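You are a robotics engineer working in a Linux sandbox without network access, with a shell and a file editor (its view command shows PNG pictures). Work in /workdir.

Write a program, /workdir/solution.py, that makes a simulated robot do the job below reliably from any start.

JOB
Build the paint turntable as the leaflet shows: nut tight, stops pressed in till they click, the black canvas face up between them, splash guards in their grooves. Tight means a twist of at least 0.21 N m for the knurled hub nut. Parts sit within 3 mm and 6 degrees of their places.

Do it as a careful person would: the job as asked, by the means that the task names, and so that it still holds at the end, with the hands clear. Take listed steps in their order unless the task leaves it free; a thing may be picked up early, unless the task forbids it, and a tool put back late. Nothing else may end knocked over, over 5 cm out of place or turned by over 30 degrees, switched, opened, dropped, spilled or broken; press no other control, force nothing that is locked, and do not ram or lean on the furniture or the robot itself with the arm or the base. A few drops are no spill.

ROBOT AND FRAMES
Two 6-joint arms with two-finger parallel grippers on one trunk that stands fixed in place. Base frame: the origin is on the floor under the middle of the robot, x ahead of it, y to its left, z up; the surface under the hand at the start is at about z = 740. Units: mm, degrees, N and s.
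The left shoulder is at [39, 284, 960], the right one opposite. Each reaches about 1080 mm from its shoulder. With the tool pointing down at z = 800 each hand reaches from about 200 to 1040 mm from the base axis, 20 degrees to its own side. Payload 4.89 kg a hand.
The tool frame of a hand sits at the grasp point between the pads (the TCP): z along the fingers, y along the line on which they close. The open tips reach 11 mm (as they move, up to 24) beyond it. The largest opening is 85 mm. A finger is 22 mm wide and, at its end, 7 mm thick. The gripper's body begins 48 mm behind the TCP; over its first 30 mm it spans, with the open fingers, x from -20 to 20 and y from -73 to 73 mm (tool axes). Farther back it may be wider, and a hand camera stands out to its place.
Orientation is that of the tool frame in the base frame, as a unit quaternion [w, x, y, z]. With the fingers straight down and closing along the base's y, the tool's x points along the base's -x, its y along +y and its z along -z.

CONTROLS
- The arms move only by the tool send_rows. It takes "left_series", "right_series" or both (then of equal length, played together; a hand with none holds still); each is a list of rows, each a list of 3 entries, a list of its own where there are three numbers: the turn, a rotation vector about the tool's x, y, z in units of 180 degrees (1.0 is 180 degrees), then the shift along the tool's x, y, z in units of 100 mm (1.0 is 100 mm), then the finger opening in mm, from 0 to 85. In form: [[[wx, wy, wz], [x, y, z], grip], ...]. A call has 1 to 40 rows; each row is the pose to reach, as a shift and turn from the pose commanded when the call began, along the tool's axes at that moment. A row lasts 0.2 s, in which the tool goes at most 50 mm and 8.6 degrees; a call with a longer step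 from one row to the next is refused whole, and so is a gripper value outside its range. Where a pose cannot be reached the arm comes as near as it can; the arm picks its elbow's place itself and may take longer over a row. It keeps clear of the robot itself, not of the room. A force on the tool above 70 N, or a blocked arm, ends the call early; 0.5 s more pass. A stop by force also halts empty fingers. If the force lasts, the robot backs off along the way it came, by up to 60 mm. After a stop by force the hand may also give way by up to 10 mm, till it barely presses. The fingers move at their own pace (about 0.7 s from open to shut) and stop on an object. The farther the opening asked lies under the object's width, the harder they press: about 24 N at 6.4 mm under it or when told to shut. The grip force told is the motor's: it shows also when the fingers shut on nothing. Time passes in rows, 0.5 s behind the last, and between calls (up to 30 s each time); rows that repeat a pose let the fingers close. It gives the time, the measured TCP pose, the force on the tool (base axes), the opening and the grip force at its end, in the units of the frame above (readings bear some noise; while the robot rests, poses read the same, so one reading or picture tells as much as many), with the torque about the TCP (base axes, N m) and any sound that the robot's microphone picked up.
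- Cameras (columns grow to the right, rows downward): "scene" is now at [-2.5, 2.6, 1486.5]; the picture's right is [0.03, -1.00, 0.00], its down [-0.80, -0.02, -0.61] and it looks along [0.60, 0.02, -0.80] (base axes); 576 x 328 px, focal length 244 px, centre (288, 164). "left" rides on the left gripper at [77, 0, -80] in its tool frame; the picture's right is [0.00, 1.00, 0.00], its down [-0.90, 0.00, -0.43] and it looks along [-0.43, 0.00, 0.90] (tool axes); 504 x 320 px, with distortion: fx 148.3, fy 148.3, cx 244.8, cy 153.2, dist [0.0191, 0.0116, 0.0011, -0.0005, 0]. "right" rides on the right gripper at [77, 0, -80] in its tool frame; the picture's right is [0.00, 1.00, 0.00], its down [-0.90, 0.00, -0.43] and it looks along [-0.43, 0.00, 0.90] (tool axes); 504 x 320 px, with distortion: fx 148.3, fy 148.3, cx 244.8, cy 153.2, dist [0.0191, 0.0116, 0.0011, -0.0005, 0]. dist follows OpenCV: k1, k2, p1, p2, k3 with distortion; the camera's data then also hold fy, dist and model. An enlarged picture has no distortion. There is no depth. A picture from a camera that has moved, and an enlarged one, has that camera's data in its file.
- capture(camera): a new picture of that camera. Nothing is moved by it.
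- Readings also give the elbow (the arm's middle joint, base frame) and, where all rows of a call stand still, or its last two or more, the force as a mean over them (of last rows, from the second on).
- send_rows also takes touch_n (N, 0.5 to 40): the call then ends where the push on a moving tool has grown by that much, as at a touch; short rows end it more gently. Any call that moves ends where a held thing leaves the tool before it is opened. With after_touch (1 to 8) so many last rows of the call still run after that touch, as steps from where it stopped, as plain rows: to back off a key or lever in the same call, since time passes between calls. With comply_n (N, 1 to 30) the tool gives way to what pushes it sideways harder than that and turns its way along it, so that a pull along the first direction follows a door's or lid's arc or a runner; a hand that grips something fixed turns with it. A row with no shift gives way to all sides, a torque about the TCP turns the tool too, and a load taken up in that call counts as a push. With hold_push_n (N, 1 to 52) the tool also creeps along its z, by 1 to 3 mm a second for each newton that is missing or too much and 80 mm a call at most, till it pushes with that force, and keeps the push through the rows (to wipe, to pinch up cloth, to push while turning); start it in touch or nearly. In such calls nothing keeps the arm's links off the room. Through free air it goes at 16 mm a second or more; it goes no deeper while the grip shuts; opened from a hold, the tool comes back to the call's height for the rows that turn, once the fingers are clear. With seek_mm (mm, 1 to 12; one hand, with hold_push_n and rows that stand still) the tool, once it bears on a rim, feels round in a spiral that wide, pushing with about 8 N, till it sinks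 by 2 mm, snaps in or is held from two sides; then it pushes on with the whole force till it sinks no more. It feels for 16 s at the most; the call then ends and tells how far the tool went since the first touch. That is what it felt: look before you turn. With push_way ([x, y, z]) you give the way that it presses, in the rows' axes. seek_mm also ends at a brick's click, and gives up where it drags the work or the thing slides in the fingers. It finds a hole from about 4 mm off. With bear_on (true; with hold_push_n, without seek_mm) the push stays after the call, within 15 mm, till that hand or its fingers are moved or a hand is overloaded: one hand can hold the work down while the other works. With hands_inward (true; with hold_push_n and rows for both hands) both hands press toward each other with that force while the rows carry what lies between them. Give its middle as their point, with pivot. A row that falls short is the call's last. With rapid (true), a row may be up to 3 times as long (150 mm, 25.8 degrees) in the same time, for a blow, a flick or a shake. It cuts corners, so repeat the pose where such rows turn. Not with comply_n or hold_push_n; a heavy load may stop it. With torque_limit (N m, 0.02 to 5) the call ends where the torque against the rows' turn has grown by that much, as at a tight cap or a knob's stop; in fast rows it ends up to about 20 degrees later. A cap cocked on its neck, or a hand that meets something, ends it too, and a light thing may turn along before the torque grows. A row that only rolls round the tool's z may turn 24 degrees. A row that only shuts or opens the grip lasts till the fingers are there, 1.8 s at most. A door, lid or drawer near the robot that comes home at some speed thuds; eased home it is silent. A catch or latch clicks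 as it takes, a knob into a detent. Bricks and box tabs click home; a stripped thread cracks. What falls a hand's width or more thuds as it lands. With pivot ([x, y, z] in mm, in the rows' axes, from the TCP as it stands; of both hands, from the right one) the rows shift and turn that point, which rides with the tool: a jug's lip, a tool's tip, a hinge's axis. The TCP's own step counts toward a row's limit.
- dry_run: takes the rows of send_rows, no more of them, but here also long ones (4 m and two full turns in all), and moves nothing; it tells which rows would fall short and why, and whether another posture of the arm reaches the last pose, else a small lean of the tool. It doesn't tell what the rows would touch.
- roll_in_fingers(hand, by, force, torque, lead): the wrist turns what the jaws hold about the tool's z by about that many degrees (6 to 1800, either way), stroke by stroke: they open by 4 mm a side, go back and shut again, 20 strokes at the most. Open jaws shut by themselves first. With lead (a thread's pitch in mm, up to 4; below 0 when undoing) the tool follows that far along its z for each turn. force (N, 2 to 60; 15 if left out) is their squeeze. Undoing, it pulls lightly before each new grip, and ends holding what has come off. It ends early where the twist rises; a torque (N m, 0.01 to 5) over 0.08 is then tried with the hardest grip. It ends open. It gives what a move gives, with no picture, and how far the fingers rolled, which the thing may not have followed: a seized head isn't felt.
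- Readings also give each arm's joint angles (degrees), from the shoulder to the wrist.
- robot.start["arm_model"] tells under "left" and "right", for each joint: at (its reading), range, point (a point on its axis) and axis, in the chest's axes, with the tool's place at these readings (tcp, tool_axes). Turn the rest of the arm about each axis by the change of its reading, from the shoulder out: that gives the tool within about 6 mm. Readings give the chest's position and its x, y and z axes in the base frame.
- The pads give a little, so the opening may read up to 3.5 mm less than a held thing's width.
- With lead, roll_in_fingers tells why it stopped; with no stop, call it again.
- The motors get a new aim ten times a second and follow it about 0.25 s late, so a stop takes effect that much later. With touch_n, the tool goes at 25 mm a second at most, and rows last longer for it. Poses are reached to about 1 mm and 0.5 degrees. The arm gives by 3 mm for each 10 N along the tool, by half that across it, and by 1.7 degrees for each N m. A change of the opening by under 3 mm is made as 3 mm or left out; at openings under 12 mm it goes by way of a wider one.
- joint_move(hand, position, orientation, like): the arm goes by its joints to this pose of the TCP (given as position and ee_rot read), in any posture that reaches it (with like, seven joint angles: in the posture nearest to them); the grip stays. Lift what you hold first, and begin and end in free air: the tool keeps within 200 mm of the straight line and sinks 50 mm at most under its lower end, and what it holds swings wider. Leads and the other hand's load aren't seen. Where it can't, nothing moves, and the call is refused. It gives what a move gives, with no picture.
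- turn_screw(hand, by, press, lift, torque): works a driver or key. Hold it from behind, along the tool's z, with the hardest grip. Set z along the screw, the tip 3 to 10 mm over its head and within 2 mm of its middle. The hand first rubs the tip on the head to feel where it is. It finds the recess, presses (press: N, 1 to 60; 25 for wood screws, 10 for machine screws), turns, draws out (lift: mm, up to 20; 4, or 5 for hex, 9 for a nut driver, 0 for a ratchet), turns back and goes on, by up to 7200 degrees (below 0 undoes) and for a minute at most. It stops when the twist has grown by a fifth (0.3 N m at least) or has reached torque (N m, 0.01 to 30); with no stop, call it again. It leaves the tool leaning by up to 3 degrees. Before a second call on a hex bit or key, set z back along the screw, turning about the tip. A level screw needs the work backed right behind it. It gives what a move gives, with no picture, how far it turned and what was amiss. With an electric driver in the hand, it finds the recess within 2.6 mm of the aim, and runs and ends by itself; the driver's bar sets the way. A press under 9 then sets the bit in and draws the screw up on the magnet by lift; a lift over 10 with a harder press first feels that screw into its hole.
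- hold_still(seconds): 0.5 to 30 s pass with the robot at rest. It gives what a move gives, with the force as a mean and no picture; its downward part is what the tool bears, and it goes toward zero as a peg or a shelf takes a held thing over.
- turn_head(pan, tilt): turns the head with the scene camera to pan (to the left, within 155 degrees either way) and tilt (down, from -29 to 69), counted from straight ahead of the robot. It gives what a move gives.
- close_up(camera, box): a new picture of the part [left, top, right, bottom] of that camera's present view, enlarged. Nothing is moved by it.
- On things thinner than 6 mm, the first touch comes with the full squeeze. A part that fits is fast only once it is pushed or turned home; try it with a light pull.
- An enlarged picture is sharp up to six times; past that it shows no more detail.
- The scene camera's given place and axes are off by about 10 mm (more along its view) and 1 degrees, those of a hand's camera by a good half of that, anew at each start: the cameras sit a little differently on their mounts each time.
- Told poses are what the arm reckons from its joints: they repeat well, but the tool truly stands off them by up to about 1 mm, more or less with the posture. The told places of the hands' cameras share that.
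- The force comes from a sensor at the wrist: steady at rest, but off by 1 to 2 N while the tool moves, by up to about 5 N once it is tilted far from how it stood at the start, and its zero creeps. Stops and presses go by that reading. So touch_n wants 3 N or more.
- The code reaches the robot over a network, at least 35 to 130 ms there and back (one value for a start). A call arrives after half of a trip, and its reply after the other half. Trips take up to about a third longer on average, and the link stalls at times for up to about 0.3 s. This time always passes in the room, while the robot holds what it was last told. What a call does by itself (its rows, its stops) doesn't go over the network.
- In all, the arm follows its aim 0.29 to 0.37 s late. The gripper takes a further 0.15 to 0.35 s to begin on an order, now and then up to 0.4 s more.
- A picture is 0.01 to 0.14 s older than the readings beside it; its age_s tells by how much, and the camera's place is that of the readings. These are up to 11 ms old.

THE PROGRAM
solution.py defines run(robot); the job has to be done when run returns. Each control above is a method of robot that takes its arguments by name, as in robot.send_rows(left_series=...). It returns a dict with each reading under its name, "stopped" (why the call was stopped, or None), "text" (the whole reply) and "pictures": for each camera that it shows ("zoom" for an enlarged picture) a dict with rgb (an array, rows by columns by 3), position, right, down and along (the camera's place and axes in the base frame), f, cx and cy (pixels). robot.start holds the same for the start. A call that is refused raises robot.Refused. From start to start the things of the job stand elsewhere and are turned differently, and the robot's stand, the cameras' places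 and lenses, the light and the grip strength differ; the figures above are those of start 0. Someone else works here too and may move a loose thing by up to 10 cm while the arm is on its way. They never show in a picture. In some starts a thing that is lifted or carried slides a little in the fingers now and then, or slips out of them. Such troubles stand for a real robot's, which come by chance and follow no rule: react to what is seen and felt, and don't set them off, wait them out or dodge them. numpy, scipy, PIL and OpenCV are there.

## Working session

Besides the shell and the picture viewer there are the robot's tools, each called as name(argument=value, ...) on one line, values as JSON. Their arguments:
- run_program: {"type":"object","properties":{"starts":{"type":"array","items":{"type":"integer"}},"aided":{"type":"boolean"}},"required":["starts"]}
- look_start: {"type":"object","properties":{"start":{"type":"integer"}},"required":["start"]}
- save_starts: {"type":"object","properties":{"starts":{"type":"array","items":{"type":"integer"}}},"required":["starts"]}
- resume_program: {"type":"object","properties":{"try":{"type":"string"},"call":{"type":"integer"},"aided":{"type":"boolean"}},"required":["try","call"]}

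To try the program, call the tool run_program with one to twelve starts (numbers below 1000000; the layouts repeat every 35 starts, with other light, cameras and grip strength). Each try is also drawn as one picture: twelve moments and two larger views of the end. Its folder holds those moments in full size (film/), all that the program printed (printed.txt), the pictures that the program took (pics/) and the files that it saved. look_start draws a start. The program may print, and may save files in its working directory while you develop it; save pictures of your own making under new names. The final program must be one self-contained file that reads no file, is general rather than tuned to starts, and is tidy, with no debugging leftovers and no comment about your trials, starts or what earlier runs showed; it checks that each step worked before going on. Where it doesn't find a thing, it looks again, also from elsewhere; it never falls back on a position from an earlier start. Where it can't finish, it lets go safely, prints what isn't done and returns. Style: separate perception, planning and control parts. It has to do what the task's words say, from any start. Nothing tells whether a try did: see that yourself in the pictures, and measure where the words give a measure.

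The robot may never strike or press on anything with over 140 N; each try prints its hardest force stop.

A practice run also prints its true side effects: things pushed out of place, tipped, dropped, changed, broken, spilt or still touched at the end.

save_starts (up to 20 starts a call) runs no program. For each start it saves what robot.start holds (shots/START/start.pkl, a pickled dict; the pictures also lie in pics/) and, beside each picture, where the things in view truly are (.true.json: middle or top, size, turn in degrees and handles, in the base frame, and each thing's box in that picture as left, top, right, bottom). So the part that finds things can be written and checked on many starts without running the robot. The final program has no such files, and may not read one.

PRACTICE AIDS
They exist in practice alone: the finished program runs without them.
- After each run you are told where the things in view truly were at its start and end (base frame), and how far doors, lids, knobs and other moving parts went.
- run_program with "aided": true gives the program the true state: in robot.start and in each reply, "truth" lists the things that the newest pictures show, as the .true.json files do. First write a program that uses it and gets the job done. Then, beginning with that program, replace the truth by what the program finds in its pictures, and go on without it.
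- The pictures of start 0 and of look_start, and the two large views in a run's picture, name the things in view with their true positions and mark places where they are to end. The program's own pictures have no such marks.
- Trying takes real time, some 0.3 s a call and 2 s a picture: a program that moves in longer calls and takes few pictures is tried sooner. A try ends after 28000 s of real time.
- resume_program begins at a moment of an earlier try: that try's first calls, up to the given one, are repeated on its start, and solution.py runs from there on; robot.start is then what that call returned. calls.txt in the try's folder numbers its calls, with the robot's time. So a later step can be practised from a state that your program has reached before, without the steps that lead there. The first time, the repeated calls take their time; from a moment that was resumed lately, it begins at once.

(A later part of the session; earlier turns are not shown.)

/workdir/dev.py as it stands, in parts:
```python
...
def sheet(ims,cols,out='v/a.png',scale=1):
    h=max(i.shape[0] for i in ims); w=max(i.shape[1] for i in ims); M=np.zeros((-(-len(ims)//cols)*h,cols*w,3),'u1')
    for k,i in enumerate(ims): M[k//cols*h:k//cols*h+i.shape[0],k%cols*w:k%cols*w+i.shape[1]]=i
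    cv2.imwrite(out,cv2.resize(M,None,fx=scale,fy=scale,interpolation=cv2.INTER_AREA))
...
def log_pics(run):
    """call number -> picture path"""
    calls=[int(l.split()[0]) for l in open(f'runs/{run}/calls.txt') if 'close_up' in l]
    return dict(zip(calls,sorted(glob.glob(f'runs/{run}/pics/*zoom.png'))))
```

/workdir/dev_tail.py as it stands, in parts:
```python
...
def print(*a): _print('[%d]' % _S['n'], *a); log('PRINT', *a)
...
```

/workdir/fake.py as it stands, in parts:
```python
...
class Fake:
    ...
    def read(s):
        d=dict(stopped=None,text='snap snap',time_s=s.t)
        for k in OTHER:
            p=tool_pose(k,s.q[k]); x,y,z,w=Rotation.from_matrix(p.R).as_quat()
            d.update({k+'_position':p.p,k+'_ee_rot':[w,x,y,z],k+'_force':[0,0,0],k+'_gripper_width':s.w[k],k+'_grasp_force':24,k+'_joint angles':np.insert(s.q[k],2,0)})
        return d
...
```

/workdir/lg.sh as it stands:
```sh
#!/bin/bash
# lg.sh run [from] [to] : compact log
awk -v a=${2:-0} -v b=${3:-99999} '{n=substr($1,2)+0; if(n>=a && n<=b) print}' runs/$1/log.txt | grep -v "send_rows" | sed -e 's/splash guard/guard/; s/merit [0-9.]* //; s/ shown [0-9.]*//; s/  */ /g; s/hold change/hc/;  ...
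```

```bash
cd /workdir; grep -E "^\[(33[4-7]|34[5-9]|35[7-9]|36[0-7]|39[4-7]) " runs/028_start0/log.txt | sed 's/stopped in row \([0-9]*\).*/T\1/' | cut -c1-120; ./lg.sh 028_start12 330 999 150 | grep -E "load . guard|lower|sight . (base|guard)" | head -48
```

```text
[337 885s]    send_rows [('l', [836.3, 21.3, 866.6], [-0.5, -0.5, -0.7], 4.9)]   
[337 885s] lower False off [-0.06  1.03 13.93]
[348 898s]    send_rows [('l', [836.1, 20.3, 921.2], [-0.3, 0.2, 0.8], 4.9)] T7
[349 900s]    send_rows [('l', [836.4, 20.7, 920.7], [-0.5, 1.2, 0.0], 4.9)] T4
[349 900s] lower False off [ 0.36  0.98 67.56]
[360 911s]    send_rows [('l', [837.4, 21.2, 920.2], [-0.6, 0.3, -0.7], 4.9)] T7
[361 913s]    send_rows [('l', [837.8, 21.2, 919.2], [-1.2, -0.7, -1.0], 4.9)] T3
[362 915s]    send_rows [('l', [837.4, 21.5, 892.8], [-0.8, -0.4, -1.1], 4.9)] T10
[363 916s]    send_rows [('l', [837.5, 21.3, 891.5], [-0.4, 0.6, -0.4], 4.9)] T3
[364 918s]    send_rows [('l', [837.1, 21.2, 885.8], [-1.1, -0.3, -1.2], 4.9)] T4
[365 919s]    send_rows [('l', [837.2, 21.2, 882.3], [-1.4, -0.1, -1.1], 4.9)] T4
[366 920s]    send_rows [('l', [837.3, 21.1, 876.2], [-2.4, -0.8, -1.2], 4.9)] T4
[367 922s]    send_rows [('l', [837.3, 21.0, 875.0], [-1.8, -0.6, -1.6], 4.9)] T3
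[367 922s] lower False off [-0.16  0.05 21.99]
[397 958s]    send_rows [('l', [836.1, 21.8, 860.1], [0.2, -0.5, -0.8], 4.9)]   
[397 958s] lower False off [-0.26  0.33  3.23]
[332 858s] sight l guard sup 0.99 col 0.87 n 101 (1 fits) moved [2.54 0.24] -0.1 | err [ 2. -1.6 0.5] yaw -0.1 tt 0
[338 872s] sight l base sup 0.92 col 0.94 n 210 (1 fits) moved [1.37 0.86] -0.1 | err [1.8 0.3 0.5] yaw -0.1 tt 0
[342 881s] load l guard sup 0.94 col 0.87 n 175 (2 fits) hc [1.76 0.53 4.55] [-0.4 1.7 0.01] | err [ 1. -1.2 0.3] yaw -0.3 tt 2
[347 887s] lower False off [ 0.12 -0.92 66.85]
[350 890s] sight l base sup 0.91 col 0.96 n 211 (1 fits) moved [-0.62 -0.33] 0.1 | err [ 1.2 -0. 0.5] yaw -0.0 tt 0
[354 892s] load l guard sup 0.98 col 0.67 n 60 (2 fits) hc [0.3 0.18 0.56] [-0.23 0.28 0.09] | err [ 0.9 -1.3 -0.1] yaw -0.3 tt 1
[360 900s] lower False off [ 0.26 -0.88 66.67]
[363 903s] sight l base sup 0.91 col 0.96 n 182 (1 fits) moved [ 0.32 -0.13] -0.0 | err [ 1.5 -0.2 0.5] yaw -0.1 tt 0
[366 905s] load l guard sup 0.92 col 0.86 n 175 (2 fits) hc [ 0.09 0.28 -0.06] [-0.05 -0.01 -0.03] | err [ 1.3 -1.6 -0.8] yaw -0.2 tt 1
[369 909s] lower False off [-0.29 -0.06 66.92]
[372 912s] sight l base sup 0.93 col 0.96 n 221 (1 fits) moved [0.19 0.2 ] 0.0 | err [1.7 0. 0.5] yaw -0.0 tt 0
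[375 914s] load l guard sup 0.95 col 0.93 n 174 (2 fits) hc [ 0.05 -0.03 -0.02] [0.09 0.08 0.03] | err [ 0.9 -2.2 -0.4] yaw 0.2 tt 1
[380 921s] lower False off [-0.24 -0.45 66.96]
[383 924s] sight l base sup 0.93 col 0.96 n 215 (1 fits) moved [-0.31 -0.34] -0.0 | err [ 1.4 -0.3 0.5] yaw -0.1 tt 0
[386 926s] load l guard sup 0.98 col 0.66 n 66 (2 fits) hc [0.46 0.31 0.12] [-0.39 0.42 0.06] | err [ 1.2 -2.1 -1. ] yaw 0.2 tt 1
[388 933s] lower True off [-0.01 0.09 -0.74]
[391 936s] sight l guard sup 0.89 col 0.99 n 124 (1 fits) moved [-1.11 -0.05] 0.1 | err [ 0.7 -0.5 0.5] yaw -0.0 tt 0
[394 948s] sight l guard sup 0.98 col 0.78 n 108 (1 fits) moved [0.88 0.04] -0.0 | err [ 1.9 -0.7 0.5] yaw -0.1 tt 0
[399 960s] sight l base sup 0.92 col 0.97 n 157 (1 fits) moved [-0.68 -0.11] 0.0 | err [ 0.7 -0.4 0.5] yaw -0.0 tt 0
[403 968s] load l guard sup 0.99 col 0.66 n 108 (2 fits) hc [2.58 1.47 4.58] [-1.15 1.94 0.11] | err [2.2 0. 0.6] yaw 0.0 tt 3
[408 978s] lower False off [0.49 0.6 3.47]
[411 983s] sight l base sup 0.91 col 0.96 n 168 (1 fits) moved [0.28 0.14] 0.0 | err [ 1. -0.3 0.5] yaw -0.0 tt 0
[414 984s] load l guard sup 0.99 col 0.49 n 111 (2 fits) hc [-0.26 -0.09 1.18] [ 0.01 -0.22 0.07] | err [ 2. 0.5 -0.8] yaw -0.1 tt 1
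[420 992s] lower False off [ 0.73 0.58 65.23]
[423 995s] sight l base sup 0.91 col 0.97 n 139 (1 fits) moved [ 0.61 -0.16] 0.0 | err [ 1.6 -0.4 0.5] yaw -0.0 tt 0
[427 997s] load l guard sup 0.91 col 0.60 n 108 (2 fits) hc [ 1.92 0.23 -0.31] [-0.02 0.81 -0.02] | err [ 1.7 0.9 -0.5] yaw -0.1 tt 1
[430 1005s] lower True off [-0.46 0.03 -0.08]
[433 1008s] sight l guard sup 0.96 col 0.92 n 168 (1 fits) moved [ 0.21 -0.69] -0.0 | err [ 1.8 -0.6 0.5] yaw -0.0 tt 0
[436 1018s] sight l guard sup 1.00 col 0.63 n 106 (1 fits) moved [ 1.31 -0.16] -0.0 | err [ 2.3 -1.6 0.5] yaw -0.0 tt 0
[442 1032s] sight l base sup 0.94 col 0.84 n 148 (1 fits) moved [-0.95 0.56] 0.0 | err [0.6 0.1 0.5] yaw -0.0 tt 0
[446 1043s] load l guard sup 0.91 col 0.87 n 173 (2 fits) hc [-0.63 0.58 -0.28] [-0.48 -0.46 0.17] | err [ 0.9 -2.4 0.7] yaw -0.0 tt 1
[451 1049s] lower False off [ 0.43 -0.73 67.84]
[454 1051s] sight l base sup 0.93 col 0.74 n 133 (1 fits) moved [ 0.5 -0.85] 0.0 | err [ 1.1 -0.7 0.5] yaw 0.0 tt 0
[458 1054s] load l guard sup 0.89 col 0.81 n 172 (2 fits) hc [-0.15 0.43 0.7 ] [-0.24 -0.01 -0.07] | err [ 1. -2.2 0.1] yaw 0.1 tt 0
[465 1064s] lower False off [-0.16 -0.69 23.53]
[468 1068s] sight l base sup 0.95 col 0.70 n 133 (1 fits) moved [ 0.16 -0.32] -0.0 | err [ 1.3 -1. 0.5] yaw -0.0 tt 0
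[471 1070s] load l guard sup 0.91 col 0.95 n 172 (2 fits) hc [ 0.06 -0.17 -0.17] [0.02 0.15 0.1 ] | err [ 0.7 -2.4 -0.7] yaw -0.0 tt 1
[475 1075s] lower False off [-0.42 -0.2 67.04]
[478 1078s] sight l base sup 0.94 col 0.78 n 139 (1 fits) moved [-0.05 0.38] 0.0 | err [ 1.2 -0.7 0.5] yaw -0.0 tt 0
[481 1079s] load l guard sup 0.89 col 0.90 n 173 (2 fits) hc [ 0.18 -0.21 0.69] [ 0.09 0.1 -0.03] | err [ 0.7 -2.5 -0.2] yaw -0.0 tt 1
[485 1085s] lower False off [ 0.15 -0.84 65.88]
[488 1088s] sight l base sup 0.94 col 0.80 n 132 (1 fits) moved [-0.06 -0.06] 0.0 | err [ 1.2 -0.7 0.5] yaw 0.0 tt 0
[491 1090s] load l guard sup 0.89 col 0.84 n 172 (2 fits) hc [ 0.64 0.41 -0.82] [-0.03 0.38 -0.11] | err [ 1.6 -2. -0.2] yaw 0.0 tt 1
[495 1097s] lower False off [ 0.26 -0.95 22.81]
[498 1101s] sight l base sup 0.93 col 0.84 n 144 (1 fits) moved [ 1.11 -0.36] -0.0 | err [ 2.3 -1.1 0.5] yaw -0.0 tt 0
[501 1103s] load l guard sup 0.89 col 0.76 n 173 (2 fits) hc [ 0.03 -0.36 0.72] [0.03 0.1 0.01] | err [ 0.7 -2.2 -1. ] yaw -0.1 tt 1
[507 1110s] lower False off [-0.28 -0.52 67.02]
[510 1113s] sight l base sup 0.95 col 0.78 n 154 (1 fits) moved [-1.07 0.26] 0.0 | err [ 1.2 -0.8 0.5] yaw -0.0 tt 0
```

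```bash
cd /workdir; python3 -c "
exec(open('dev.py').read())
P=log_pics('028_start0'); ks=[328,332,333,343,344]; print([k for k in P if k>320][:12])
sheet([cv2.imread(P[k]) for k in ks if k in P]+[cv2.imread(f) for f in sorted(glob.glob('runs/028_start0/film/*'))[10:11]],3,scale=0.9)"
```

```text
[321, 323, 328, 332, 333, 340, 343, 344, 352, 355, 356, 370]
```

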